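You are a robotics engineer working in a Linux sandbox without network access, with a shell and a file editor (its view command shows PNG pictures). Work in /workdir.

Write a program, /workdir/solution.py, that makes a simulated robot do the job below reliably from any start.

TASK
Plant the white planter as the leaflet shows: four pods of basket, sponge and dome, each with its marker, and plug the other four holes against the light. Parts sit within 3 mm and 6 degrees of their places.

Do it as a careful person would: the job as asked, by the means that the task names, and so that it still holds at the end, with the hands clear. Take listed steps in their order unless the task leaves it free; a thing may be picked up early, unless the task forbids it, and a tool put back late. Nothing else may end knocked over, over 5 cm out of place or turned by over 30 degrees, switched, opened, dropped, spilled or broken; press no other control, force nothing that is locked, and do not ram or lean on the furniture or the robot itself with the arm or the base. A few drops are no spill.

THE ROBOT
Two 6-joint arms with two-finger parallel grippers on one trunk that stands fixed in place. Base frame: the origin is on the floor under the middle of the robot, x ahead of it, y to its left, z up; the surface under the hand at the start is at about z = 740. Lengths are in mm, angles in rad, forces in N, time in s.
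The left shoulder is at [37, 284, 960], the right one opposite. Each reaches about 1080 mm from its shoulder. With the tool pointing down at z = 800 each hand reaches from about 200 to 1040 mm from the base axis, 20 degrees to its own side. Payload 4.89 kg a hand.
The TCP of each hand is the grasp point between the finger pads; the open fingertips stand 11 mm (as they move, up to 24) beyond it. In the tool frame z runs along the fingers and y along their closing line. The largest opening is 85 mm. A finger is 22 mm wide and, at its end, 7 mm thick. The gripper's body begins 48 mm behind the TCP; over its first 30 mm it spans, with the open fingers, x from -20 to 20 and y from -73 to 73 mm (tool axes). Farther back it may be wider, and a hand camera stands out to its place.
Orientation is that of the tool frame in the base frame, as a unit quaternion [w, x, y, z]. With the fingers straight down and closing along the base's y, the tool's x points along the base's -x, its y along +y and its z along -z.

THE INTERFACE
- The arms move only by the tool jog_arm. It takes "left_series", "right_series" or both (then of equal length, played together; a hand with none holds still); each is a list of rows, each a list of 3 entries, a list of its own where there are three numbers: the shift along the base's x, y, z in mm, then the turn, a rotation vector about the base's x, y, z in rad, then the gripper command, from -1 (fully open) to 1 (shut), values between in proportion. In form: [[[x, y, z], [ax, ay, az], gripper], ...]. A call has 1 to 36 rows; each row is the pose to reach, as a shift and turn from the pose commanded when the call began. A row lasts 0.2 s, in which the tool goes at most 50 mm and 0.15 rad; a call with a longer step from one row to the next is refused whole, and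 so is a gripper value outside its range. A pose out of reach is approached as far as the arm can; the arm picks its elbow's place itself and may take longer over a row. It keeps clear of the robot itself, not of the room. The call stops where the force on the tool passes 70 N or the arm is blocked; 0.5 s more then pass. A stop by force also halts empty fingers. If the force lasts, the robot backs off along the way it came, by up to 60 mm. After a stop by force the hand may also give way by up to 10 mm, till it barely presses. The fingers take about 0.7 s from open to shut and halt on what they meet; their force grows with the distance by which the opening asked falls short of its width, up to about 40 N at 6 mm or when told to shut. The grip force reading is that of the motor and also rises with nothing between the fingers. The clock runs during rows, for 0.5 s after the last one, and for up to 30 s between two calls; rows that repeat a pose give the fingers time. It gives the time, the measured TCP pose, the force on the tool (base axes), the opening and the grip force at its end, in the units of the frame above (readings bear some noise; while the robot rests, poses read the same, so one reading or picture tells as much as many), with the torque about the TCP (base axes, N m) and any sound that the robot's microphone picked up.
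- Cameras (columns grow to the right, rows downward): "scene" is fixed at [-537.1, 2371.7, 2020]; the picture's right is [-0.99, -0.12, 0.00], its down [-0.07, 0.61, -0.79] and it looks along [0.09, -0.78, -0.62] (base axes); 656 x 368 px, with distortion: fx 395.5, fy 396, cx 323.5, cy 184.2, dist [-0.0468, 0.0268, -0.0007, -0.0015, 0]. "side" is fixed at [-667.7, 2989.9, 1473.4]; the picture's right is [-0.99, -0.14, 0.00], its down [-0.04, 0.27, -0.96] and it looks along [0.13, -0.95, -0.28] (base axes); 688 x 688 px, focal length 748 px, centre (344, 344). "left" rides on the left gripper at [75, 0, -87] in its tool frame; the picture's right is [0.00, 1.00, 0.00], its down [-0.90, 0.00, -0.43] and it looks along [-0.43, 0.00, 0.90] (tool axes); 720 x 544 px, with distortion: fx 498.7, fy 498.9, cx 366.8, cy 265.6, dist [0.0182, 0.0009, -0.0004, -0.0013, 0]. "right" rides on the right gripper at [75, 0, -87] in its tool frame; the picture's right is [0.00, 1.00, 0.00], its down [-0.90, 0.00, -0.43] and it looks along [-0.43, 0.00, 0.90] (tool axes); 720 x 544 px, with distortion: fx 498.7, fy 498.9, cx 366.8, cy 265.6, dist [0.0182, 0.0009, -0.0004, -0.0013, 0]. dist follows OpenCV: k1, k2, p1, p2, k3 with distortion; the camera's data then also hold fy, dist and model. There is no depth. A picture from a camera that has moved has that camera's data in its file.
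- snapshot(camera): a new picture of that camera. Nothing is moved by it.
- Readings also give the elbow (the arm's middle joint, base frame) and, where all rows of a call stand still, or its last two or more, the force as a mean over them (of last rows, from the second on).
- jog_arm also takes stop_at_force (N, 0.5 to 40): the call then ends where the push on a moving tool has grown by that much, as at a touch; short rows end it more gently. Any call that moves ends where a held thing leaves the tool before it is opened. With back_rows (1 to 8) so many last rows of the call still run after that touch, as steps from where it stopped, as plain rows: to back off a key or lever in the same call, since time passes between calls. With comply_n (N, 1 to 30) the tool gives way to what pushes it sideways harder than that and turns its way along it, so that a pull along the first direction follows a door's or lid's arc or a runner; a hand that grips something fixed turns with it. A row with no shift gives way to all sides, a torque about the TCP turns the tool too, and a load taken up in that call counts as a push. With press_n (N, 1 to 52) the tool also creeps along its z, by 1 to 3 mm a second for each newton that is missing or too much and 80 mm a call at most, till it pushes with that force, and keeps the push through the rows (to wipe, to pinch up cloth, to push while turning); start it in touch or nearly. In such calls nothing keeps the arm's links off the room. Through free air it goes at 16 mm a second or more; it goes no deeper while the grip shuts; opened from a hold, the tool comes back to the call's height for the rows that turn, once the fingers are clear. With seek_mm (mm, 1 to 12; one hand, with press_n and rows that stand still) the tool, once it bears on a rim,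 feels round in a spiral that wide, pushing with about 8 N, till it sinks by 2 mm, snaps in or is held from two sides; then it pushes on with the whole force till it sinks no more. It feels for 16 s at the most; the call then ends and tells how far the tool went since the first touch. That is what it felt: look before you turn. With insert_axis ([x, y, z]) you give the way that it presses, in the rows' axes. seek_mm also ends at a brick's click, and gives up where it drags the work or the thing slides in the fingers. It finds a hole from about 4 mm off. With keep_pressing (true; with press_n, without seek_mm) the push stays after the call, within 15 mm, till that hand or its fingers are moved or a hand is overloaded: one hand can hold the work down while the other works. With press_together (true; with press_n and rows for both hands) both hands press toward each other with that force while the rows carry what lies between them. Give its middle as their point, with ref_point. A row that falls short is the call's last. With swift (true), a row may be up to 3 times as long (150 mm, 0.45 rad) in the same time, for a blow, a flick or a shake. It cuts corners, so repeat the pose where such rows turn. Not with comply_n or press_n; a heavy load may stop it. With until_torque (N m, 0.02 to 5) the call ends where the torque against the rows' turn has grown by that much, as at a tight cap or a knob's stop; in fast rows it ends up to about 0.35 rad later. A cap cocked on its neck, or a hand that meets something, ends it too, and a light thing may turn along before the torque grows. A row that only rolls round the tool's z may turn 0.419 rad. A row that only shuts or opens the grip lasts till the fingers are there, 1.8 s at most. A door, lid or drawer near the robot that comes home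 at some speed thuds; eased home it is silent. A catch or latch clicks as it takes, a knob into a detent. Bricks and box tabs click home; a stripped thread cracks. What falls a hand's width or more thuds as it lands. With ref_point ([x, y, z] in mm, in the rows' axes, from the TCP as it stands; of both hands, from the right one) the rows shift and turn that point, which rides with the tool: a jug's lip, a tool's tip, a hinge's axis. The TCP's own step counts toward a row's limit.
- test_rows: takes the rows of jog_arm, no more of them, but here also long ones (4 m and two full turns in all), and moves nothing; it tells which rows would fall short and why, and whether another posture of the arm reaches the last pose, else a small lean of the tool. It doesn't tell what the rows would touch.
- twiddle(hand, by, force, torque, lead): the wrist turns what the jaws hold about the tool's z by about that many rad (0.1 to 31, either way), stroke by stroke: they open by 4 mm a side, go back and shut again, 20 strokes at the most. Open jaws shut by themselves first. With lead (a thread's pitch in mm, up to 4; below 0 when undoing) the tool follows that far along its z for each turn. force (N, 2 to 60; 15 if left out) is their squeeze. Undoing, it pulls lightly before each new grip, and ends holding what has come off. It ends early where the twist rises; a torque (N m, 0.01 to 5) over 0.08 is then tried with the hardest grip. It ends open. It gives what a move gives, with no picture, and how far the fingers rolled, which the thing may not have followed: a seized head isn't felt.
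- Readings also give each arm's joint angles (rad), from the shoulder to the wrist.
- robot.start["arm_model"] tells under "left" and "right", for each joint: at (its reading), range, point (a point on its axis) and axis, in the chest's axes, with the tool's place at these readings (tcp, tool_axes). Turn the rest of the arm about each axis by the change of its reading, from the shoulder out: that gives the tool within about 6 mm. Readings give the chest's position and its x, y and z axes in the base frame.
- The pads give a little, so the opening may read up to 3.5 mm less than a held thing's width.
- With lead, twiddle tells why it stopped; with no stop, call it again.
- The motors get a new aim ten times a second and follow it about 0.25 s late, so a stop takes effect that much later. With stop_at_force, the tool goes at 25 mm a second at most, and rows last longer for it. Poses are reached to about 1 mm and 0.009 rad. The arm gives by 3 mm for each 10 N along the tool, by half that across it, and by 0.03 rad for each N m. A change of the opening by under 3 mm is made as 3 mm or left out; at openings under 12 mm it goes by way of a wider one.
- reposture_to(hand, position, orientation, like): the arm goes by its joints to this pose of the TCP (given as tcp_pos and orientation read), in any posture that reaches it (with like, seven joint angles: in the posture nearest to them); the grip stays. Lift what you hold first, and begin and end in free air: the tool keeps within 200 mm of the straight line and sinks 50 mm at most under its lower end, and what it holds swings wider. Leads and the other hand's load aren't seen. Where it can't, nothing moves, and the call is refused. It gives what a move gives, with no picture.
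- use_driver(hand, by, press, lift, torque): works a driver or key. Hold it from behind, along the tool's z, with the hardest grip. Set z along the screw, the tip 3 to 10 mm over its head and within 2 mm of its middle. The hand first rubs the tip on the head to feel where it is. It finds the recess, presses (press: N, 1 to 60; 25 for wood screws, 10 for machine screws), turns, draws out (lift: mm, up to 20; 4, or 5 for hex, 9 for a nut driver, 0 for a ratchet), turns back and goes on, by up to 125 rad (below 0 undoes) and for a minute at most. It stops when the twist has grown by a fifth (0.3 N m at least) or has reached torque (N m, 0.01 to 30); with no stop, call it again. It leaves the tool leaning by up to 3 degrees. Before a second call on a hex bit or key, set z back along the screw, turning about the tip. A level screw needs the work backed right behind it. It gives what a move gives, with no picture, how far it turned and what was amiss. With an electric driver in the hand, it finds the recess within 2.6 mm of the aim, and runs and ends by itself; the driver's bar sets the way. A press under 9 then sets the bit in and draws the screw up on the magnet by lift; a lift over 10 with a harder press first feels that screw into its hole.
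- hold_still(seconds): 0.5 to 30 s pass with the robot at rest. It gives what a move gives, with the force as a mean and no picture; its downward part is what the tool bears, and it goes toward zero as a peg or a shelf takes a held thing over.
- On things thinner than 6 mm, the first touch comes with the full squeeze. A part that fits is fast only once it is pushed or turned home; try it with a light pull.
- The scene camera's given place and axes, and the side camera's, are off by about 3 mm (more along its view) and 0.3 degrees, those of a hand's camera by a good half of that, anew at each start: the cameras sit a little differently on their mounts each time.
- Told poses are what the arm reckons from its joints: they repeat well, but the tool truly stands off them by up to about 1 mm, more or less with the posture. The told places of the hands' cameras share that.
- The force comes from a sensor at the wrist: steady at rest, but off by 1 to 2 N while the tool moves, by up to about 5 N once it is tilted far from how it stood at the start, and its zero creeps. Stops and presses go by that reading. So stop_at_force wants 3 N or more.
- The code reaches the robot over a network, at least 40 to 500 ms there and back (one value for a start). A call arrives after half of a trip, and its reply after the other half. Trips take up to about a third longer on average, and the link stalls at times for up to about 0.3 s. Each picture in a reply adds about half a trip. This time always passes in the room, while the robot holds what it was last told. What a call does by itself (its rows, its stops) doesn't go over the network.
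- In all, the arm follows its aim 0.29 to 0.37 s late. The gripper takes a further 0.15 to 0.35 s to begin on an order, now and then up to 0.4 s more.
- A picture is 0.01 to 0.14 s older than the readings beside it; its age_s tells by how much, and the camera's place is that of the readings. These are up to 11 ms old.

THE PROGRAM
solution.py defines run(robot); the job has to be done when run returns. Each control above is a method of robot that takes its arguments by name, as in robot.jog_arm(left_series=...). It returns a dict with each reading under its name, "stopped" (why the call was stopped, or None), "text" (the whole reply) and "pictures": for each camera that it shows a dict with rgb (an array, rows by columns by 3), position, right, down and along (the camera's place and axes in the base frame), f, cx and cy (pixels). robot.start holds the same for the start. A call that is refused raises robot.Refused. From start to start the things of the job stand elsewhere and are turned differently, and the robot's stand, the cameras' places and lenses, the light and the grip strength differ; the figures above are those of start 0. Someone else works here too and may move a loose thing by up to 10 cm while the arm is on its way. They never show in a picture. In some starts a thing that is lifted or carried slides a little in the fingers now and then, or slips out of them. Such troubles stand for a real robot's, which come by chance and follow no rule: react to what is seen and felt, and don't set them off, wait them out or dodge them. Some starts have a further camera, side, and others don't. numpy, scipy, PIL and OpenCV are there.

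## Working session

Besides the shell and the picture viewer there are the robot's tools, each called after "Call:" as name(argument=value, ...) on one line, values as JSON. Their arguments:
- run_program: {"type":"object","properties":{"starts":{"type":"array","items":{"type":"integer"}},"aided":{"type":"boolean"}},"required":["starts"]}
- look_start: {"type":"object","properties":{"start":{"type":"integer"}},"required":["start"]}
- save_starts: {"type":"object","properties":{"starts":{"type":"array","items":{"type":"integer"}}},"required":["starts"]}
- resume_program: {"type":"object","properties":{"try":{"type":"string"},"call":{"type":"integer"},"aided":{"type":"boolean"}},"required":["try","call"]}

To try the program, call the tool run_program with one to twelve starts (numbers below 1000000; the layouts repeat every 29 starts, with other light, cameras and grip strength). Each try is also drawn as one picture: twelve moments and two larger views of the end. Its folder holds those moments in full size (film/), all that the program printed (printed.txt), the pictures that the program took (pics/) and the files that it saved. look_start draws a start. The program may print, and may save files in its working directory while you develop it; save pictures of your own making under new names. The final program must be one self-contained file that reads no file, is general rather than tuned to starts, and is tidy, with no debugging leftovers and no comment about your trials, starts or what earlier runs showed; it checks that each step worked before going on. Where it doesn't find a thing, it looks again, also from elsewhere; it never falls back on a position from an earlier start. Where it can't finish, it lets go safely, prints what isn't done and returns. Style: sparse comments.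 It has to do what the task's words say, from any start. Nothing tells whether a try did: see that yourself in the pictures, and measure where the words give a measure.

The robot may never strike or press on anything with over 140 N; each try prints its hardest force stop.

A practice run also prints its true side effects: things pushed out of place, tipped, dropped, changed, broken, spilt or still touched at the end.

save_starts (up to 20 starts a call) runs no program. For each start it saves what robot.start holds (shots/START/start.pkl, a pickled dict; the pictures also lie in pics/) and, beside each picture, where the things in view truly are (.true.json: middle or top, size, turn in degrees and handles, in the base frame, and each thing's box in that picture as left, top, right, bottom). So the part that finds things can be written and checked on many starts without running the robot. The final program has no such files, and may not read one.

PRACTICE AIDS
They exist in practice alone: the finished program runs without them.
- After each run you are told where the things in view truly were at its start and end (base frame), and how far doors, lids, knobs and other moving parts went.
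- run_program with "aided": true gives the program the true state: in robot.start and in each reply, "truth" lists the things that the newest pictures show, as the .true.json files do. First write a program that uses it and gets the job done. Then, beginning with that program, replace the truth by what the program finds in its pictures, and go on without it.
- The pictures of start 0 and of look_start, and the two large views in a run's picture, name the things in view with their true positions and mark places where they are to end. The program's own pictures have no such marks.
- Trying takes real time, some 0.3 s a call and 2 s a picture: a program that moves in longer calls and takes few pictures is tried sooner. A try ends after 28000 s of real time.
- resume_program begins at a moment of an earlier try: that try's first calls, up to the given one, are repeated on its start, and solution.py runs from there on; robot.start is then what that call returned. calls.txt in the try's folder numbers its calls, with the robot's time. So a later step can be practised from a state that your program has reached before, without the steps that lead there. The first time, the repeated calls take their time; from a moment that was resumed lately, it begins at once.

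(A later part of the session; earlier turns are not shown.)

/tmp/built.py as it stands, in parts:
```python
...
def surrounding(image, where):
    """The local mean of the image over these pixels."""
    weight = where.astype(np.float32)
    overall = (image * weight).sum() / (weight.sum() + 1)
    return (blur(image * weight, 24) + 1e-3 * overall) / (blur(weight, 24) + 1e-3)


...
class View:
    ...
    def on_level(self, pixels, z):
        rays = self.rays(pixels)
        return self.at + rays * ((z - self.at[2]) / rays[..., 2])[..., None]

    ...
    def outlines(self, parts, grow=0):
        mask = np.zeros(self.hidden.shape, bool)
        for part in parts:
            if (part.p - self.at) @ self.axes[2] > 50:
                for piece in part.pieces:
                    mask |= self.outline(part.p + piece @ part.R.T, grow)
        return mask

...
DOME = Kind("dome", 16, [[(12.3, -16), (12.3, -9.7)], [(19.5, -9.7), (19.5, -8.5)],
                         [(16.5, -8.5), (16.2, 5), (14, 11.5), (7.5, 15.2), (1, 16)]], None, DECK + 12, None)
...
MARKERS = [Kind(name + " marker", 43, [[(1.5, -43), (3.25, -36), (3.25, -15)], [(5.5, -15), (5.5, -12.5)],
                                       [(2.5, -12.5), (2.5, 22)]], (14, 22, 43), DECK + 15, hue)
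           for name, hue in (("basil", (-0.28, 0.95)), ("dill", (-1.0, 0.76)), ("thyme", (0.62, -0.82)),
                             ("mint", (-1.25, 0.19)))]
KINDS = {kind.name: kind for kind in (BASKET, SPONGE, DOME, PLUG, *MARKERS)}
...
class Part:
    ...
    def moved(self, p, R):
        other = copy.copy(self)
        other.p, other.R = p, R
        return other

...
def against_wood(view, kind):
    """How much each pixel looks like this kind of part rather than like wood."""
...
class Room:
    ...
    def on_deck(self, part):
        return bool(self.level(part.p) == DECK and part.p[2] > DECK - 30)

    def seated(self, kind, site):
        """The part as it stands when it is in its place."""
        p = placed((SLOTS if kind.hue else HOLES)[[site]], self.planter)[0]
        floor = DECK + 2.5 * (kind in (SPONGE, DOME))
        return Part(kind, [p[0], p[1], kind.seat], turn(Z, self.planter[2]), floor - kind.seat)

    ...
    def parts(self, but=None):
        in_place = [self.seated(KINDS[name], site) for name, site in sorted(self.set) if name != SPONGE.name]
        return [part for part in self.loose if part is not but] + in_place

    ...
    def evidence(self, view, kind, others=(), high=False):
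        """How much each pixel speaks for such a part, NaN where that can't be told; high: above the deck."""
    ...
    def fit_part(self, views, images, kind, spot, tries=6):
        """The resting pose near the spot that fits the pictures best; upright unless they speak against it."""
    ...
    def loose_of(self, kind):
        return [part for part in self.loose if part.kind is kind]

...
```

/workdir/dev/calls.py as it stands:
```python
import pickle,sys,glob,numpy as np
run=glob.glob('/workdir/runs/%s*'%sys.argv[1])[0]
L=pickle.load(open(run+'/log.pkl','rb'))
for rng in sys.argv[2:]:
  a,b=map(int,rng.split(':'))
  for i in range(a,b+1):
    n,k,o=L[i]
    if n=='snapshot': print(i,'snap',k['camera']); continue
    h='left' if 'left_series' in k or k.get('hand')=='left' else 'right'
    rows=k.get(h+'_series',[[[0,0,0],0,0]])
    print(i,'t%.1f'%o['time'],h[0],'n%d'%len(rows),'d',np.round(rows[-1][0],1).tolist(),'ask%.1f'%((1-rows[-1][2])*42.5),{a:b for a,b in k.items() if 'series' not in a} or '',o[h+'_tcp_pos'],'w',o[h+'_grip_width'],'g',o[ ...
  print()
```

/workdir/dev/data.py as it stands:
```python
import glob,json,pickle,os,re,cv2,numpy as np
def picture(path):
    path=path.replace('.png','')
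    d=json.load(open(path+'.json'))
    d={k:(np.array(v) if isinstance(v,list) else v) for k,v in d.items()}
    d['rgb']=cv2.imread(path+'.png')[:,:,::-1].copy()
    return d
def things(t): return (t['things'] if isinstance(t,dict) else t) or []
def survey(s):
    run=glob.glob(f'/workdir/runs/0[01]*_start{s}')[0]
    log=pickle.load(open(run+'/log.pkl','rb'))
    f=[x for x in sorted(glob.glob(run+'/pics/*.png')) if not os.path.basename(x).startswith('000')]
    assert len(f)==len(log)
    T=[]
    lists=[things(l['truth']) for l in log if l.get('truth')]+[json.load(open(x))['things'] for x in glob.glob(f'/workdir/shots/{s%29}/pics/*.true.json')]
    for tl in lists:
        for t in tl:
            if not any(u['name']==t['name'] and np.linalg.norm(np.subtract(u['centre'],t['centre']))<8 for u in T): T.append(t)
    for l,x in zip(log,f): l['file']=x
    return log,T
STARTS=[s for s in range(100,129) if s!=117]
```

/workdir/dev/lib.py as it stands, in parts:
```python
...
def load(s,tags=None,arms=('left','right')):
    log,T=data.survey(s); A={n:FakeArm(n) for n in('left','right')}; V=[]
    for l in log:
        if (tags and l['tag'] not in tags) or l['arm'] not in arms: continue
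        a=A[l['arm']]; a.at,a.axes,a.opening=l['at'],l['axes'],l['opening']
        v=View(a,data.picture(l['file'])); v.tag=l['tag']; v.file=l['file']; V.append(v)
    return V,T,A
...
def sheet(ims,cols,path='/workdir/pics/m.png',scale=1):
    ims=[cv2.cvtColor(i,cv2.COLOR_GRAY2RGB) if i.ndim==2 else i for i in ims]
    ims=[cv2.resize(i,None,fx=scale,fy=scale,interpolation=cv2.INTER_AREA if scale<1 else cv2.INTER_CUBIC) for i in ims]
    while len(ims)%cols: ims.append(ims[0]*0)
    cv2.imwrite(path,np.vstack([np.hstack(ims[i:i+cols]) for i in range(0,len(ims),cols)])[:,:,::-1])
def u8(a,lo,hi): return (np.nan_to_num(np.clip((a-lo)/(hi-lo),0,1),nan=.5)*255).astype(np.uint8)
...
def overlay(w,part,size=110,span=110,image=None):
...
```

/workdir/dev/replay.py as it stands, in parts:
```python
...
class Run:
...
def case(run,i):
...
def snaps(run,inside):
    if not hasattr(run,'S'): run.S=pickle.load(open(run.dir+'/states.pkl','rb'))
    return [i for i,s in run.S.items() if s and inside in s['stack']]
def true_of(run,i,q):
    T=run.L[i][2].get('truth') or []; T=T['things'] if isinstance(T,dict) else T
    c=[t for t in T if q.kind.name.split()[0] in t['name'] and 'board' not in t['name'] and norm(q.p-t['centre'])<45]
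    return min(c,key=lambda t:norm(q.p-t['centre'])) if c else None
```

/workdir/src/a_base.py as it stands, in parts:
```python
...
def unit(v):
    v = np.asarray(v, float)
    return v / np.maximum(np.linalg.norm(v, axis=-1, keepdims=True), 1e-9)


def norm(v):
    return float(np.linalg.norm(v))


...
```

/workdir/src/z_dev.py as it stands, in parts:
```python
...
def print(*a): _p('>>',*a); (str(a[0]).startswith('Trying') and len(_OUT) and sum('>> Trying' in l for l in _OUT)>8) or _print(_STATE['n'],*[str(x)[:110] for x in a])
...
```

View /workdir/runs/026_start104/film.png

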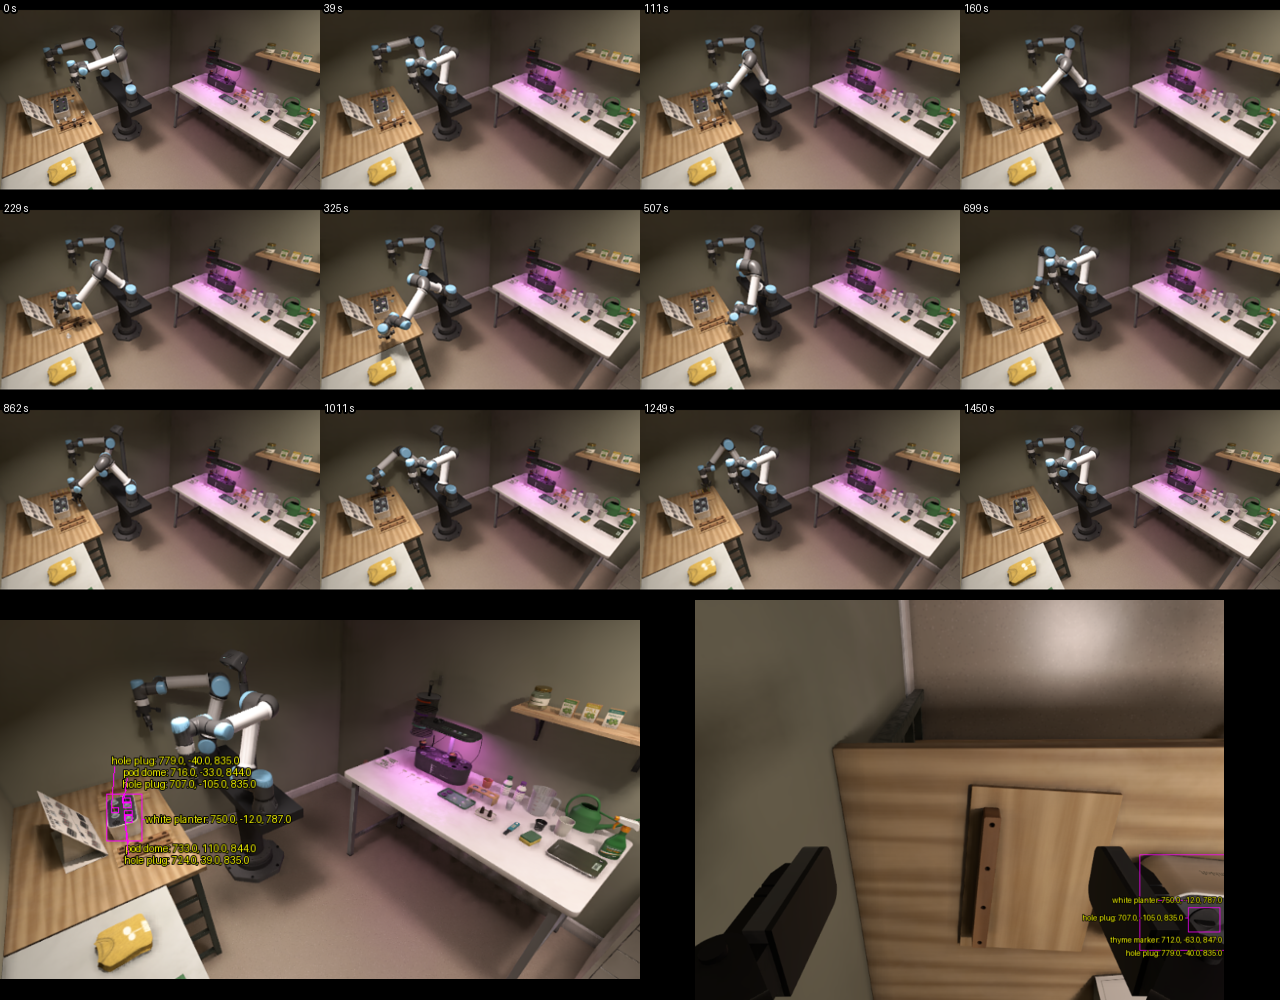

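```bash
cd /workdir && grep -v -e "in_place.*True" -e deck -e "held \[" runs/026_start119/dev.txt | cut -c1-170
```

```text
[16 31] calibrate [717.  -11.5 103. ] [1.9 0.4 2.7] dict_values([0, 3, 4, 7])
[23 46] scan right [ 709. -309.  -90.] basi(601,-384 t0 m0.20) dill(673,-384 t0 m0.30) thym(745,-383 t0 m0.16) mint(817,-383 t0 m0.23) dome(817,-243 t0 m0.09) dome(744,-2
[30 82] calibrate [717.2 -10.7 102.8] [-0.6 -0.1 -3.7] dict_values([0, 3, 4, 7])
[37 97] scan left [708. 286. -90.] basi(601,-384 t0 m0.20) dill(673,-384 t0 m0.30) thym(745,-383 t0 m0.16) mint(817,-383 t0 m0.23) dome(817,-243 t0 m0.09) dome(744,-243 t
[41 113] examine basket [673.0, 251.9, 773.0] t0 az0 m0.14 sunk  | true d[-0.0, 0.9, 0.0] t0 y-90
[41 113] plan c0.6 w41.5 open56 tool tilt 0 lean 0 twist 3 site 7 1.4s
[48 130] took ask36.0 w41.5 f17.3 [-0.2 -0.1 37.1]
[54 143] release basket [664.9, 76.7, 819.7] t0 az117 m0.00 F [-0.6, -0.6, 0.1] w41.5
[60 154] examine basket [744.7, 252.3, 773.0] t0 az0 m0.05 sunk  | true d[-0.3, 1.3, 0.0] t0 y-90
[60 154] plan c0.6 w41.5 open56 tool tilt 0 lean 0 twist 3 site 4 0.6s
[67 172] took ask36.0 w41.5 f17.4 [ 0.2  0.1 36.6]
[73 185] release basket [742.7, 21.1, 821.3] t0 az-53 m0.00 F [-0.2, -0.8, 0.5] w41.5
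[79 197] examine basket [518.8, 259.3, 749.8] t86 az164 m0.04  | true d[1.8, 0.3, -2.2] t84 y70
[79 197] plan c12.5 w41.5 open56 tool tilt 6 lean 80 twist -14 site None 1.2s
[86 216] took ask36.0 w41.5 f17.5 [-21.9  -0.1  20.8]
[88 224] release basket [568.2, 450.3, 758.0] t84 az90 m0.00 F [-0.1, -0.6, -0.1] w41.5
[94 238] examine basket [568.2, 455.7, 755.7] t78 az90 m0.09  | true d[-0.8, 0.7, 0.7] t77 y-9
[94 238] plan c2.3 w41.5 open56 tool tilt 38 lean 40 twist 47 site 3 0.3s
[101 255] took ask36.0 w41.5 f17.8 [14.9  0.  31.3]
[108 275] release basket [695.9, -63.3, 825.3] t0 az-13 m0.00 F [0.7, -0.2, 0.8] w41.2
[114 288] examine basket [859.5, 183.5, 755.6] t76 az-74 m0.08 
[114 288] plan c3.9 w41.5 open56 tool tilt 16 lean 60 twist 120 site 0 0.7s
[122 311] took ask36.0 w42.0 f15.0 [-19.6   0.   25.1]
[128 327] release basket [775.2, -118.7, 826.3] t0 az-132 m0.00 F [0.2, -0.8, 1.3] w42.0
[139 353] examine sponge [645.9, 356.7, 768.0] t0 az0 m0.11  | true d[-0.1, 0.7, 0.0] t0 y-56
[139 353] plan c1.1 w23.5 open38 tool tilt 0 lean 0 twist -7 site 7 2.3s
[146 372] took ask20.0 w23.2 f5.9 [ 1.1 -0.  29.9]
[152 384] release sponge [664.5, 75.9, 829.5] t0 az55 m0.00 F [-0.2, -0.7, 0.5] w23.2
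[158 396] examine sponge [744.8, 326.1, 768.0] t0 az0 m0.22 sunk  | true d[-0.2, 0.1, 0.0] t0 y-90
[158 396] plan c1.2 w23.5 open38 tool tilt 0 lean 0 twist -3 site 4 1.5s
[165 414] took ask20.0 w23.2 f4.5 [-0.5  0.  29.2]
[171 427] release sponge [743.1, 20.2, 831.2] t0 az-103 m0.00 F [-0.3, -0.4, 0.6] w23.2
[177 439] examine sponge [582.0, 286.5, 768.0] t0 az0 m0.17  | true d[-0.0, 0.5, 0.0] t0 y-5
[177 439] plan c1.2 w23.5 open38 tool tilt 0 lean 0 twist -0 site 3 1.1s
[184 457] took ask20.0 w22.8 f4.6 [ 0.3  0.  30. ]
[190 471] release sponge [696.3, -63.3, 829.8] t0 az84 m0.00 F [-0.8, -0.6, 0.0] w22.8
[196 484] examine sponge [816.3, 326.2, 768.0] t0 az0 m0.23 sunk 
[196 484] plan c1.2 w23.5 open38 tool tilt 10 lean 10 twist -3 site 0 0.8s
[203 501] took ask20.0 w22.8 f6.0 [ 3.3  0.  29.2]
[209 515] release sponge [774.4, -119.3, 831.3] t0 az-153 m0.00 F [-0.3, -0.3, 0.0] w22.8
[220 541] examine dome [644.1, -249.1, 765.0] t0 az0 m0.08  | true d[0.1, -0.1, 0.0] t0 y-64
[220 541] plan c0.2 w32.65 open32 tool tilt 0 lean 0 twist -4 site 3 0.9s
[226 558] took ask32.8 w33.5 f1.1 [ 0.   0.  19.1]
[232 570] release dome [697.7, -64.0, 843.7] t0 az116 m0.00 F [-0.2, 0.8, -1.1] w33.5
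[239 585] examine dome [745.2, -243.8, 765.0] t0 az0 m0.12  | true d[0.2, 0.2, 0.0] t0 y-90
[239 585] plan c0.2 w32.65 open32 tool tilt 0 lean 0 twist -4 site 0 0.2s
[248 608] took ask32.8 w33.5 f1.1 [ 0.8 -0.  19.4]
[254 619] release dome [774.7, -120.4, 843.8] t0 az6 m0.00 F [-0.1, 0.0, 0.1] w33.5
[260 632] examine dome [817.1, -244.0, 765.0] t0 az0 m0.05 
[260 632] plan c0.2 w32.65 open32 tool tilt 0 lean 0 twist -3 site 7 0.3s
[266 649] took ask32.8 w33.5 f0.8 [ 0.1 -0.  19.2]
[272 662] release dome [664.5, 75.8, 844.3] t0 az-94 m0.00 F [-0.1, -0.1, -0.9] w33.5
[278 674] examine dome [568.3, -119.1, 757.3] t112 az-96 m0.07  | true d[0.3, -0.1, 0.3] t110 y-170
[278 674] plan c13.5 w39 open54 tool tilt 32 lean 80 twist 77 site None 0.2s
[287 698] took ask34.4 w37.2 f6.1 [ 9.1 -0.  14.9]
[289 705] release dome [567.7, -150.0, 763.0] t20 az-60 m0.00 F [-0.9, 2.3, -0.2] w37.2
[295 720] examine dome [561.9, -141.5, 756.0] t0 az0 m0.12  | true d[0.9, -0.5, 0.0] t0 y165
[295 720] plan c0.2 w32.65 open32 tool tilt 0 lean 0 twist -16 site 4 0.1s
[301 736] took ask32.8 w33.5 f1.1 [-0.2 -0.  18.8]
[307 748] release dome [742.5, 19.9, 844.0] t1 az-172 m0.00 F [0.3, 0.7, -1.6] w33.5
[313 761] in_place dome 0 False 0.61  | true d[0.1, -0.4, 0.0] t0 y-78
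[317 769] in_place dome 0 False 0.67  | true d[0.1, -0.4, 0.0] t0 y-78
[323 781] look_around right [ 775. -120.  832.] 7s basi(601,-384 t0 m0.20) dill(673,-384 t0 m0.30) thym(745,-383 t0 m0.16) plug(673,-317 t0 m0.09) plug(817,-316 t0 m0.12)
[328 796] examine plug [530.1, -315.1, 759.6] t84 az-172 m0.06  | true d[-13.9, -6.1, 8.6] t5 y-63
[328 796] plan c12.3 w39.5 open54 tool tilt 25 lean 60 twist 14 site None 0.3s
[334 811] >> Trying again: the plug was not gripped
[342 826] look_around right [ 544. -309.  752.] 6s basi(601,-384 t0 m0.20) dill(673,-384 t0 m0.30) thym(745,-383 t0 m0.16) plug(673,-317 t0 m0.09) plug(817,-316 t0 m0.12)
[347 839] examine plug [673.5, -317.2, 759.0] t0 az0 m0.11  | true d[0.5, -0.2, 0.0] t0 y-65
[347 839] plan c0.9 w3 open24 tool tilt 0 lean 0 twist -62 site 6 0.1s
[354 856] took ask0.0 w2.5 f21.0 [-0.3  0.  26.2]
[361 874]    stopped: stopped in row 11 (right hand): the force on the tool changed by as mu
[361 874] release plug [725.9, 90.3, 835.4] t0 az-117 m0.00 F [0.0, -0.3, -0.8] w2.5
[367 891] examine plug [744.4, -317.6, 759.0] t0 az0 m0.13  | true d[-0.6, -0.6, 0.0] t0 y-40
[367 891] plan c1.0 w3 open24 tool tilt 0 lean 0 twist -31 site 5 0.2s
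[374 908] took ask0.0 w2.5 f20.2 [ 0.2  0.  25.2]
[381 925] release plug [680.4, 5.6, 835.3] t0 az-117 m0.00 F [0.0, 0.5, 0.5] w2.5
[387 941] examine plug [816.7, -317.5, 759.0] t0 az0 m0.13 
[387 941] plan c0.8 w3 open24 tool tilt 0 lean 0 twist -11 site 2 0.1s
[394 958] took ask0.0 w2.5 f20.6 [ 0.4  0.  26.6]
[401 974] release plug [758.6, -49.9, 834.9] t0 az-9 m0.00 F [-0.3, 0.1, 0.8] w2.5
[407 989] examine plug [530.4, -315.1, 759.6] t84 az-173 m0.07  | true d[-13.6, -6.1, 8.6] t5 y-63
[407 989] plan c12.0 w39.5 open54 tool tilt 24 lean 60 twist 13 site None 0.2s
[413 1003] >> Trying again: the plug was not gripped
[421 1018] look_around right [ 544. -309.  752.] 6s basi(601,-384 t0 m0.20) dill(673,-384 t0 m0.30) thym(745,-383 t0 m0.16) mint(790,154 t115 m0.41) plug(544,-309 t0 m0.0
[426 1030] examine plug [544.9, -310.0, 751.6] t0 az0 m0.18  | true d[0.9, -1.0, 0.6] t5 y-63
[426 1030] plan c1.3 w3 open24 tool tilt 0 lean 0 twist -55 site 1 0.1s
[433 1047] took ask0.0 w2.5 f19.9 [-0.1 -0.  25.6]
[440 1064]    stopped: stopped in row 10 (right hand): the force on the tool changed by as mu
[440 1064] release plug [712.1, -134.2, 835.7] t0 az-88 m0.00 F [-0.5, -0.1, -0.5] w2.5
[451 1090] examine basil  [601.2, -383.9, 794.0] t0 az0 m0.08 sunk  | true d[0.2, 0.1, 0.0] t0 y-90
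[451 1090] plan c1.3 w3 open24 tool tilt 0 lean 0 twist -81 site 0 0.6s
[458 1107] took ask0.0 w2.8 f20.5 [-0.1 -0.1 50. ]
[465 1127]    stopped: stopped in row 13 (right hand): the force on the tool changed by as mu
[465 1127] release basil  [767.6, -90.7, 847.1] t0 az85 m0.00 F [-0.5, 0.1, -1.1] w2.8
[472 1144] examine dill m [673.0, -384.1, 794.0] t0 az0 m0.11 sunk  | true d[0.0, -0.1, 0.0] t0 y-90
[472 1144] plan c1.2 w3 open24 tool tilt 0 lean 0 twist -83 site 3 0.6s
[479 1160] took ask0.0 w2.8 f20.9 [-0.2  0.1 50.2]
[483 1171]    stopped: stopped in row 6 (right hand): the held thing left the tool; the comma
[483 1171]    heard:  thud
[483 1171] >> Trying again: the dill marker slipped out of the fingers
[489 1184] look_around right [ 672. -304.  949.] 8s thym(745,-383 t0 m0.16) mint(790,154 t115 m0.41)
[495 1199] look_around right [ 588. -282.  740.] 8s thym(745,-383 t0 m0.16) mint(790,154 t115 m0.41)
[501 1214] look_around right [ 778. -282.  740.] 8s thym(745,-383 t0 m0.16) mint(790,154 t115 m0.41) dill(631,-323 t82 m0.50)
[508 1235] >> Trying again: the dill marker is no longer where it was
[514 1251] look_around right [ 631. -324.  750.] 9s thym(745,-383 t0 m0.16) mint(790,154 t115 m0.41)
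[520 1266] look_around right [ 588. -282.  740.] 8s thym(745,-383 t0 m0.16) mint(790,154 t115 m0.41) dill(614,-309 t95 m0.20)
[524 1278] examine dill m [613.7, -308.7, 753.8] t94 az146 m0.10  | true d[0.7, -0.7, -0.2] t94 y56
[524 1278] plan c11.0 w5 open24 tool tilt 34 lean 60 twist -37 site 3 1.2s
[531 1296] took ask0.0 w4.8 f22.9 [ 0.5 -0.  25.4]
[538 1314]    stopped: stopped in row 13 (right hand): the force on the tool changed by as mu
[538 1314] release dill m [689.5, -33.7, 850.1] t0 az-101 m0.00 F [-2.3, 2.0, -1.7] w4.8
[544 1330] examine dill m [689.6, -34.7, 847.0] t0 az0 m0.21 sunk  | true d[0.6, 0.3, 0.0] t0 y-173
[544 1330] plan c1.1 w3 open24 tool tilt 0 lean 0 twist -13 site 3 0.1s
[552 1350] took ask0.0 w2.8 f21.1 [ 0.6 -0.1 49.7]
[558 1366]    stopped: stopped in row 13 (right hand): the force on the tool changed by as mu
[558 1366] release dill m [689.1, -33.9, 847.0] t0 az15 m0.00 F [-1.9, -0.1, -0.9] w2.8
[564 1380] examine thyme  [744.7, -383.8, 794.0] t0 az0 m0.10 sunk  | true d[-0.3, 0.2, 0.0] t0 y-90
[564 1380] plan c1.2 w3 open24 tool tilt 0 lean 0 twist -82 site 4 0.6s
[571 1397] took ask0.0 w2.8 f20.7 [ 0.2 -0.2 49.7]
[578 1416] release thyme  [735.1, 49.8, 847.5] t0 az34 m0.00 F [-1.1, -1.6, 2.2] w2.8
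[589 1448] >> Trying again: the mint marker is no longer where it was
[596 1467] look_around left [791. 154. 809.] 11s 
[603 1484] look_around left [809. 102. 740.] 9s 
[610 1503] look_around left [673. 178. 740.] 11s 
[617 1522] look_around left [701.  57. 832.] 11s 
[623 1538] look_around left [778. 288. 740.] 9s 
[629 1554] look_around left [588.  98. 740.] 9s 
[636 1574] look_around left [584.  50. 740.] 10s mint(631,291 t94 m0.56)
[642 1593] >> Trying again: the mint marker is no longer where it was
[648 1608] look_around left [631. 292. 768.] 9s 
[654 1623] look_around left [588. 288. 740.] 9s 
[661 1642] look_around left [673. 178. 740.] 10s 
[668 1661] look_around left [778. 288. 740.] 9s 
[674 1676] look_around left [588. 478. 740.] 8s 
[680 1691] look_around left [588.  98. 740.] 9s 
[686 1707] look_around left [778. 478. 740.] 8s 
[692 1722] look_around left [701.  57. 832.] 8s 
[699 1741] look_around left [584.  50. 740.] 9s 
[706 1758] look_around left [809. 102. 740.] 9s 
[713 1778] look_around left [968. 478. 740.] 8s 
[721 1799] look_around right [732. -80. 832.] 9s mint(686,278 t101 m0.41)
[730 1826] >> Trying again: the mint marker is no longer where it was
[736 1840] look_around left [687. 279. 777.] 8s 
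[742 1856] look_around left [778. 288. 740.] 10s 
[748 1871] look_around left [588. 288. 740.] 8s mint(754,300 t86 m0.54)
[754 1890] >> Trying again: the mint marker is no longer where it was
[760 1905] look_around left [755. 301. 772.] 9s 
[766 1921] look_around left [778. 288. 740.] 10s 
[773 1940] look_around left [673. 178. 740.] 13s 
[780 1959] look_around left [588. 288. 740.] 10s 
[786 1975] look_around left [778. 478. 740.] 9s 
[795 2001] look_around left [809. 102. 740.] 12s 
[802 2020] look_around left [588. 478. 740.] 7s 
[809 2036] look_around left [701.  57. 832.] 9s 
[815 2053] look_around left [588.  98. 740.] 10s 
[821 2067] look_around left [968. 478. 740.] 6s 
[827 2081] look_around left [584.  50. 740.] 8s mint(630,295 t92 m0.56)
[833 2101] >> Trying again: the mint marker is no longer where it was
[839 2116] look_around left [630. 296. 765.] 8s 
[845 2131] look_around left [588. 288. 740.] 8s 
[852 2150] look_around left [673. 178. 740.] 9s 
[859 2167] look_around left [778. 288. 740.] 7s 
[865 2181] look_around left [588. 478. 740.] 8s 
[871 2197] look_around left [588.  98. 740.] 9s 
[877 2213] look_around left [778. 478. 740.] 8s 
[883 2228] look_around left [701.  57. 832.] 9s 
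[890 2247] look_around left [584.  50. 740.] 10s mint(628,295 t91 m0.54)
[896 2267] >> Trying again: the mint marker is no longer where it was
[902 2282] look_around left [628. 295. 766.] 8s 
[908 2297] look_around left [588. 288. 740.] 8s 
[915 2316] look_around left [673. 178. 740.] 10s 
[922 2334] look_around left [778. 288. 740.] 9s 
[928 2350] look_around left [588. 478. 740.] 7s 
[934 2364] look_around left [588.  98. 740.] 9s 
[940 2381] look_around left [778. 478. 740.] 7s 
[946 2396] look_around left [584.  50. 740.] 8s mint(630,289 t91 m0.56)
[951 2411] in_place dome 0 False 0.56  | true d[0.6, 0.3, 0.0] t0 y-78
[955 2418] in_place dome 0 False 0.52  | true d[0.6, 0.3, 0.0] t0 y-78
[962 2431] look_around left [ 776. -120.  832.] 6s mint(630,289 t91 m0.56)
[963 2438] >> Set but not confirmed: the dome at hole 1
[963 2438] >> Not done: the mint marker at hole 8
[963 2438] end real 1138s cpu 267s
```

```bash
cd /workdir && cat dev/lib.py | head -70; cat dev/pics.py; python dev/calls.py 026_start119 323:334 | cut -c1-200; python dev/pics.py 026_start119 4 0.5 325,326,327,328,329,416,417,418,419,420,421
```

```text
import sys,glob,types,numpy as np,cv2,time
sys.path.insert(0,'/workdir/dev')
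import data
src=''.join(open(f).read()+'\n' for f in sorted(glob.glob('/workdir/src/[a-y]_*.py')))
open('/tmp/built.py','w').write(src)
exec(compile(src,'/tmp/built.py','exec'),globals())
class FakeArm:
    def __init__(s,name): s.name=name; s.mount_error=np.zeros(6); s.wood=None; s.sign=1 if name=='left' else -1
def load(s,tags=None,arms=('left','right')):
    log,T=data.survey(s); A={n:FakeArm(n) for n in('left','right')}; V=[]
    for l in log:
        if (tags and l['tag'] not in tags) or l['arm'] not in arms: continue
        a=A[l['arm']]; a.at,a.axes,a.opening=l['at'],l['axes'],l['opening']
        v=View(a,data.picture(l['file'])); v.tag=l['tag']; v.file=l['file']; V.append(v)
    return V,T,A
def truth(T,name): return [t for t in T if t['name']==name]
def sheet(ims,cols,path='/workdir/pics/m.png',scale=1):
    ims=[cv2.cvtColor(i,cv2.COLOR_GRAY2RGB) if i.ndim==2 else i for i in ims]
    ims=[cv2.resize(i,None,fx=scale,fy=scale,interpolation=cv2.INTER_AREA if scale<1 else cv2.INTER_CUBIC) for i in ims]
    while len(ims)%cols: ims.append(ims[0]*0)
    cv2.imwrite(path,np.vstack([np.hstack(ims[i:i+cols]) for i in range(0,len(ims),cols)])[:,:,::-1])
def u8(a,lo,hi): return (np.nan_to_num(np.clip((a-lo)/(hi-lo),0,1),nan=.5)*255).astype(np.uint8)
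def setup(s):
    V,T,A=load(s); over=[v for v in V if v.tag.startswith('over')]
    pose=find_planter(over)
    cal={n:[v for v in V if v.tag=='cal' and v.arm.name==n] for n in A}
    pose=max((fit_planter(cal['right'],pose+[0,0,f]) for f in(0,180)),key=lambda f:f[1])[0]
    for n in A:
        pose=fit_planter(cal[n],pose,calibrate=True)[0]
    for v in V: v.mount(v.arm.mount_error)
    room=Room(over,pose); [room.find_board([v for v in V if v.tag!="cal" and v.arm.sign==k],k) for k in(1,-1)]; return V,T,A,room
KN={'pod basket':BASKET,'sown peat sponge':SPONGE,'pod dome':DOME,'hole plug':PLUG}
KN.update({m.name:m for m in MARKERS})
def overlay(w,part,size=110,span=110,image=None):
    px=w.project(part.p); sc=size/(span*w.focal[0]/norm(part.p-w.at))
    M=np.column_stack([np.eye(2),-(px-size/2/sc)])*sc
    i=np.ascontiguousarray(cv2.warpAffine(w.rgb if image is None else cv2.cvtColor(u8(image,0,1),cv2.COLOR_GRAY2RGB),M,(size,size)).clip(0,255).astype(np.uint8))
    k=0;P=(w.project(part.points())@M[:,:2].T+M[:,2])
    for pc in part.pieces:
        cv2.polylines(i,[(cv2.convexHull(P[k:k+len(pc)].astype(np.float32))*16).astype(np.int32)],True,(255,0,0),1,cv2.LINE_AA,4); k+=len(pc)
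    return i
import cv2,glob,sys,numpy as np
# pics.py run cols scale calls(comma) [x0 y0 x1 y1]; calls = call numbers of snapshots (nth snapshot matched through log)
import pickle
run=glob.glob(f'/workdir/runs/{sys.argv[1]}*')[0]; cols=int(sys.argv[2]); sc=float(sys.argv[3])
F=sorted([x for x in glob.glob(run+'/pics/*.png') if not x.split('/')[-1].startswith('000')],key=lambda x:int(x.split('/')[-1].split('_')[0]))
L=pickle.load(open(run+'/log.pkl','rb')); N=dict(zip([i for i,l in enumerate(L) if l[0]=='snapshot'],F))
box=[int(v) for v in sys.argv[5:9]] if len(sys.argv)>5 else [0,0,720,544]
im=[]
for c in sys.argv[4].split(','):
    x=N[max(n for n in N if n<=int(c))]
    a=cv2.imread(x)[box[1]:box[3],box[0]:box[2]]
    a=cv2.resize(a,None,fx=sc,fy=sc,interpolation=cv2.INTER_AREA if sc<1 else cv2.INTER_CUBIC)
    cv2.putText(a,c,(3,13),0,.45,(0,255,0),1); im.append(a)
while len(im)%cols: im.append(im[0]*0)
cv2.imwrite('/workdir/pics/m.png',np.vstack([np.hstack(im[i:i+cols]) for i in range(0,len(im),cols)]))
323 snap right
324 t788.5 r n20 d [-262.3, -182.3, -117.4] ask85.0  [524.0, -311.8, 854.0] w 85.2 g 0.0 F [0.7, 0.3, -2.0]  
325 t790.0 r n3 d [-13.1, -9.1, -5.9] ask85.0  [510.3, -320.8, 848.1] w 85.2 g 0.0 F [0.6, 0.4, -1.7]  
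326 snap right
327 t796.4 r n24 d [27.4, 46.8, 0.1] ask85.0  [538.2, -274.1, 848.2] w 85.2 g 0.0 F [-0.7, 1.1, -0.6]  
328 snap right
329 t799.0 r n2 d [0.0, 0.0, 0.0] ask54.5  [538.1, -274.1, 848.2] w 54.5 g 0.0 F [-0.8, 1.6, -1.0]  
330 t804.4 r n22 d [-28.5, -46.2, -37.2] ask54.5  [509.9, -320.3, 810.7] w 54.5 g 0.1 F [0.2, 0.4, -1.9]  
331 snap right
332 t806.6 r n4 d [5.5, 3.1, -17.8] ask54.5  [515.3, -317.6, 792.9] w 54.5 g 0.1 F [-0.4, 0.3, -1.2]  
333 t808.9 r n7 d [8.2, 2.3, -18.2] ask54.5 {'stop_at_force': 5} [523.3, -315.1, 775.0] w 54.5 g 0.1 F [0.2, 0.3, -1.3]  
334 t810.8 r n2 d [0.0, 0.0, 0.0] ask35.0  [523.4, -315.2, 775.0] w 35.2 g 0.1 F [0.4, 0.1, -1.2]  
```

View /workdir/pics/m.png

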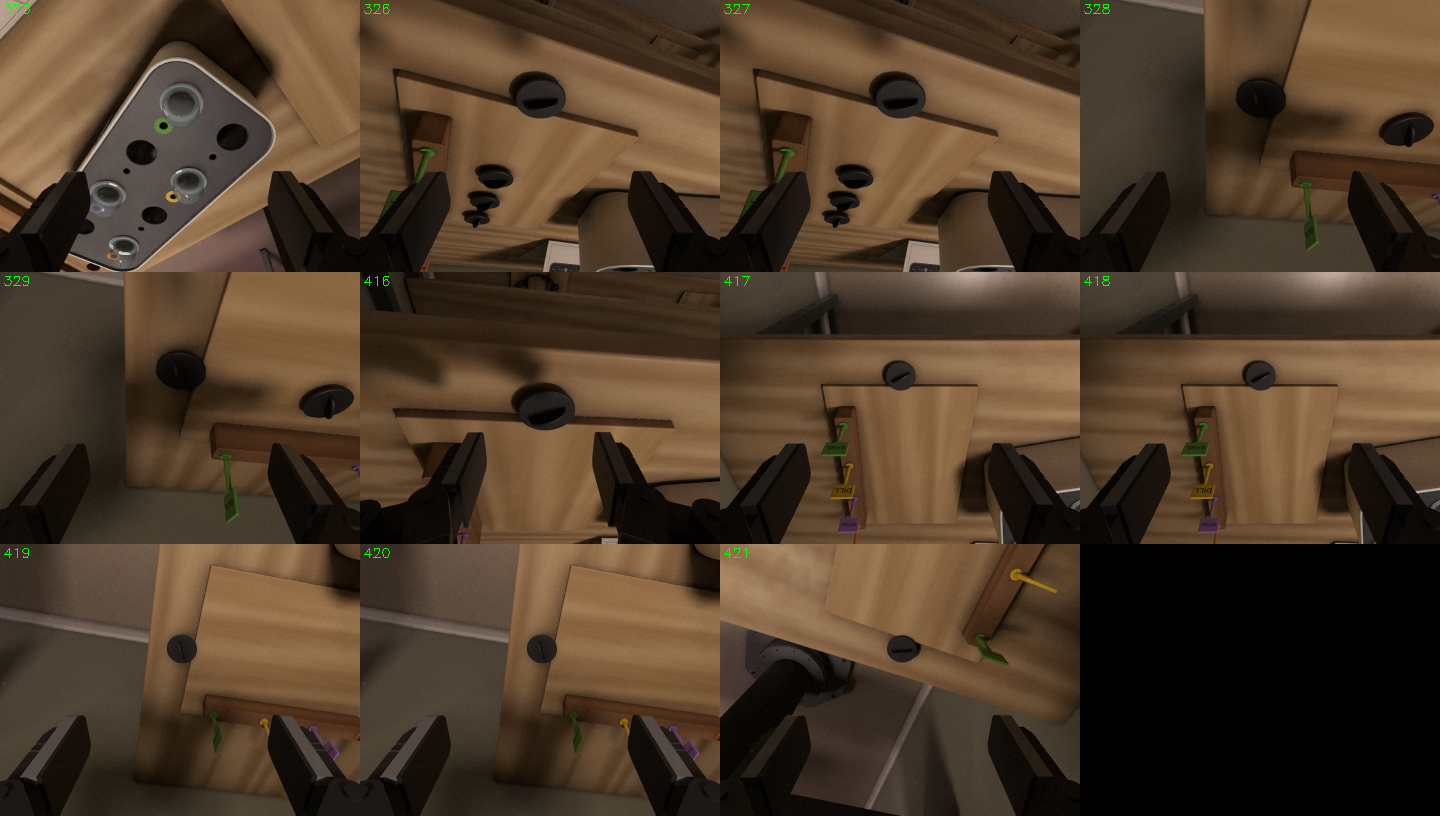

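```bash
cd /workdir/dev && cat > t19.py <<'EOF'
from replay import *
run=Run(sys.argv[1]); 
ex=snaps(run,'examine')
groups=[]
for i in ex:
    if groups and i-groups[-1][-1]<=4: groups[-1].append(i)
    else: groups.append([i])
want=[int(x) for x in sys.argv[2].split(',')]
kind=KINDS[sys.argv[3]]
ims=[]
for g in groups:
    if g[-1] not in want: continue
    V=[]
    for i in g:
        j,arm,v=case(run,i); V.append(v)
    room=j.room
    tgt=V[0].on_level(V[0].middle-[0,60],757)
    part=min(room.loose_of(kind),key=lambda q:norm(q.p-tgt))
    I=[room.evidence(v,kind,room.parts(but=part),room.on_deck(part)) for v in V]
    f=room.fit_part(V,I,kind,part.p); t=true_of(run,g[-1],f)
    print(g,f.p.round(1),round(f.tilt),round(f.misfit,2),t and (t['centre'],t['tilt'],t['yaw']),[np.round(unit(v.at-f.p),2).tolist() for v in V])
    for v,im in zip(V[:2],I):
        v.rgb=v.rgb*1.5
        o=overlay(v,f,220,70); e=f.moved(f.p,f.R); e.pieces=[np.zeros((3,3))]
        ims+=[overlay(v,e,220,70),o,overlay(v,f,220,70,im)]
sheet(ims,6)
EOF
python t19.py 026_start104 320,338,358,377,393 dome
```

```text
[318, 320] [566.8   1.7 755.3] 100 0.18 ([566.0, 6.0, 757.0], 110, 174.0) [[-0.54, 0.43, 0.72], [-0.54, -0.45, 0.71]]
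[336, 338] [565.6   7.5 757.6] 51 0.13 ([563.0, 8.0, 757.0], 110, -169.0) [[-0.71, -0.03, 0.71], [0.13, 0.68, 0.72]]
[356, 358] [564.3   5.1 757.8] 42 0.18 ([562.0, 7.0, 757.0], 110, -168.0) [[-0.54, -0.44, 0.72], [-0.53, 0.47, 0.71]]
[375, 377] [563.8   3.7 758.3] 97 0.1 ([564.0, 4.0, 757.0], 104, -165.0) [[-0.54, 0.46, 0.71], [-0.54, -0.45, 0.71]]
[391, 393] [563.7   3.3 756. ] 97 0.11 ([564.0, 4.0, 757.0], 104, -165.0) [[-0.54, -0.45, 0.72], [-0.53, 0.45, 0.72]]
```

View /workdir/pics/m.png

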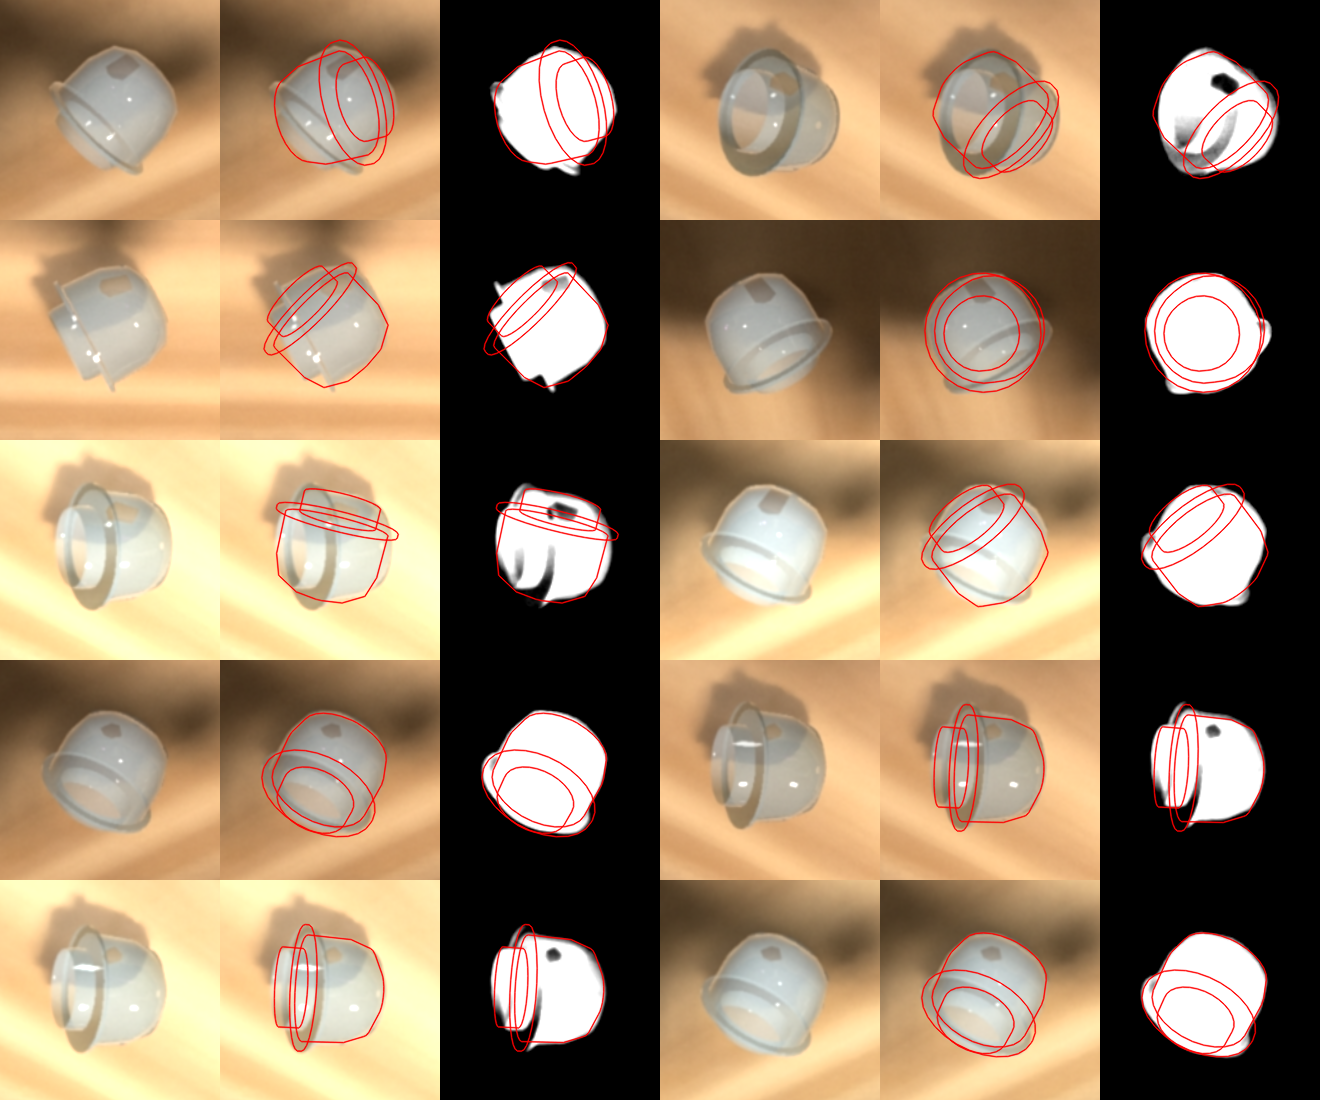

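```bash
cd /workdir/dev && cat > t20.py <<'EOF'
from replay import *
run=Run('026_start119')
ims=[]
for i in [636,748,451,587,317,955]:
    i=max(k for k in run.N if k<=i)
    j,arm,v=case(run,i)
    ims+=[(v.rgb*1.2).clip(0,255).astype(np.uint8),cv2.cvtColor(u8(against_wood(v,MARKERS[3]),0,1),cv2.COLOR_GRAY2RGB)]
    if i in(317,955):
        ims[-1]=cv2.resize(overlay(v,j.room.seated(DOME,0),544,70),(720,544))
sheet(ims,4,scale=.5)
EOF
python t20.py
```

```text
(no output)
```

View /workdir/pics/m.png

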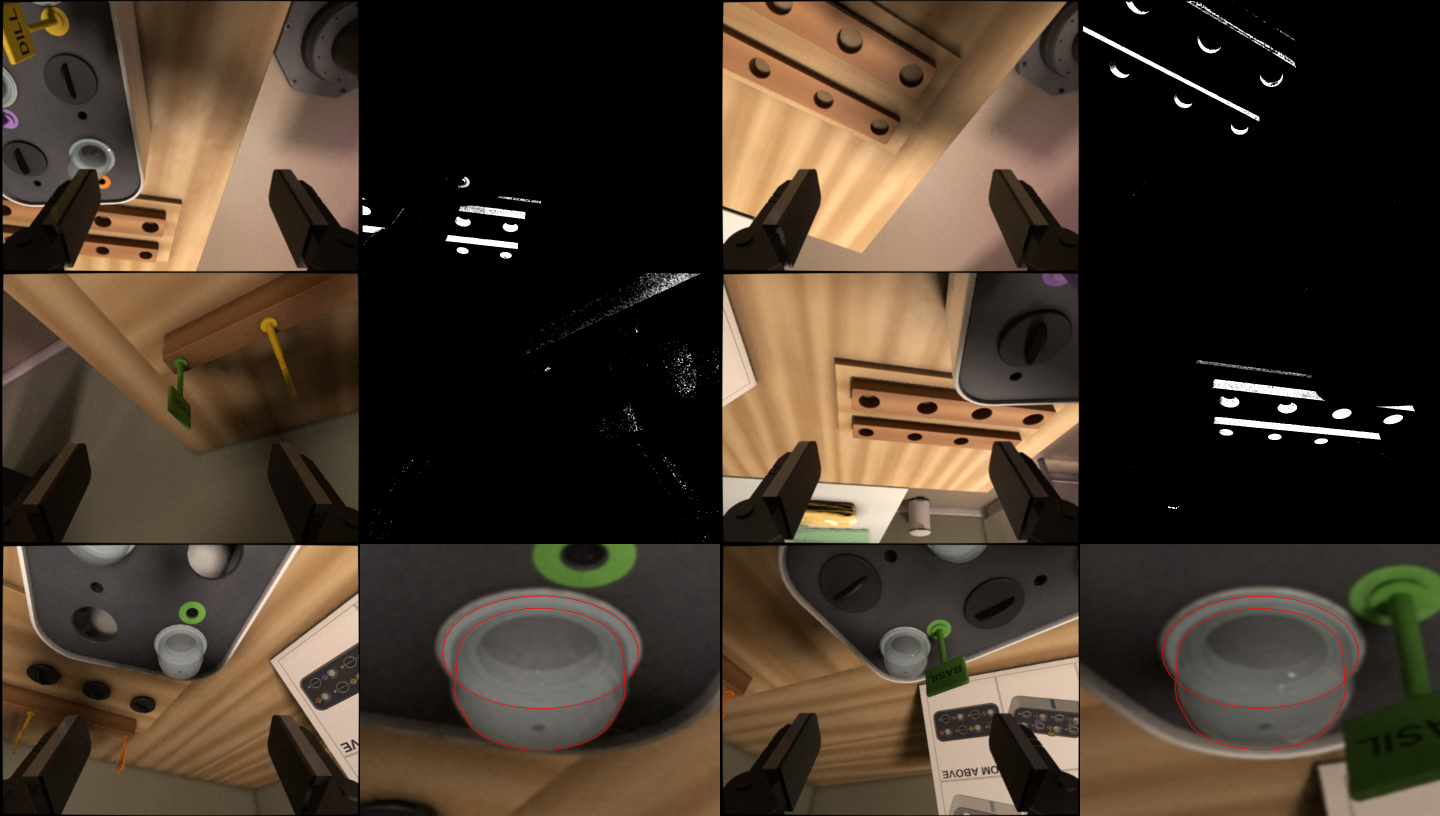

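```bash
cd /workdir/dev && cat > t21.py <<'EOF'
from replay import *
for name in ['026_start119','026_start104','022_start0','022_start1']:
    run=Run(name)
    try: S=pickle.load(open(run.dir+'/states.pkl','rb'))
    except Exception: print(name,'no states'); continue
    real=[];false=[]
    ids=[i for i in S if S[i] and S[i]['colours'] and len(S[i]['loose'])]
    mint=None
    for i in ids[::2]:
        j,arm,v=case(run,i)
        m=[q for q in j.room.loose if q.kind is MARKERS[3] and q.tilt<1]
        if m and mint is None: mint=m[0]
        if mint is None or (arm.held and arm.held.kind.hue) or ('mint marker',j.colours['mint marker']) in j.room.set: continue
        e=np.nan_to_num(j.room.evidence(v,MARKERS[3]))>.7
        red=np.log(v.rgb[...,0]+2); wood=~v.hidden & (abs(v.pale) < 0.19) & (abs(v.green) < 0.06)
        F=np.dstack([red-surrounding(red,wood),v.bright,v.pale,v.green,red])
        o=v.outlines([mint],grow=1); g=v.outlines([q for q in j.room.loose if q.kind.hue and q.tilt<1]+[mint],grow=8)
        if (e&o).sum()>30: real.append(np.percentile(F[e&o],[15,50,85],axis=0))
        if (e&~g).sum()>300: false.append(np.percentile(F[e&~g],[15,50,85],axis=0))
    np.set_printoptions(precision=2,suppress=True,linewidth=160)
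    for n,a in(('real',real),('false',false)):
        a=np.array(a); print(name,n,len(a))
        if len(a): print('  medians: min',a[:,1].min(0),'p20',np.percentile(a[:,1],20,axis=0),'med',np.median(a[:,1],0),'p80',np.percentile(a[:,1],80,axis=0),'max',a[:,1].max(0))
EOF
python t21.py
```

```text
026_start119 real 27
  medians: min [-0.33 -0.9  -1.37  0.1   3.69] p20 [-0.01 -0.62 -1.32  0.27  4.57] med [ 0.1  -0.42 -1.21  0.34  4.59] p80 [ 0.2  -0.33 -1.12  0.39  4.7 ] max [ 0.46  0.01 -0.94  0.44  4.93]
026_start119 false 69
  medians: min [-1.74 -2.12 -0.99  0.08  2.86] p20 [-1.28 -1.69 -0.88  0.16  3.18] med [-1.08 -1.46 -0.76  0.19  3.42] p80 [-0.72 -1.05 -0.73  0.21  3.77] max [-0.32 -0.6  -0.69  0.26  4.  ]
026_start104 real 14
  medians: min [-0.53 -1.19 -1.47  0.16  4.18] p20 [-0.07 -0.56 -1.24  0.21  4.59] med [ 0.15 -0.37 -1.15  0.28  4.71] p80 [ 0.28 -0.2  -1.01  0.35  4.83] max [ 1.42  0.87 -0.93  0.46  4.96]
026_start104 false 35
  medians: min [-1.66 -1.97 -0.91  0.03  2.95] p20 [-1.21 -1.6  -0.85  0.14  3.31] med [-1.14 -1.47 -0.76  0.17  3.5 ] p80 [-0.85 -1.12 -0.71  0.19  3.85] max [-0.12 -0.42 -0.68  0.23  4.13]
022_start0 real 24
  medians: min [-0.36 -1.   -1.42  0.21  4.31] p20 [ 0.02 -0.52 -1.21  0.25  4.68] med [ 0.13 -0.36 -1.16  0.28  4.76] p80 [ 0.17 -0.33 -1.05  0.32  4.8 ] max [ 0.46  0.01 -0.97  0.46  5.03]
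022_start0 false 35
  medians: min [-1.58 -1.9  -1.07  0.06  2.83] p20 [-1.36 -1.77 -0.88  0.16  3.07] med [-1.21 -1.57 -0.77  0.19  3.45] p80 [-0.99 -1.33 -0.72  0.23  3.7 ] max [ 0.48  0.16 -0.69  0.26  4.04]
022_start1 real 13
  medians: min [-0.08 -0.65 -1.37  0.2   4.24] p20 [-0.   -0.55 -1.25  0.27  4.44] med [ 0.02 -0.47 -1.13  0.3   4.64] p80 [ 0.24 -0.27 -1.09  0.37  4.76] max [ 0.32 -0.18 -0.97  0.4   4.92]
022_start1 false 46
  medians: min [-2.06 -2.49 -1.01 -0.06  2.89] p20 [-1.33 -1.75 -0.82  0.1   3.12] med [-1.08 -1.44 -0.78  0.15  3.35] p80 [-0.79 -1.12 -0.72  0.18  3.64] max [ 0.1  -0.16 -0.68  0.25  3.9 ]
```

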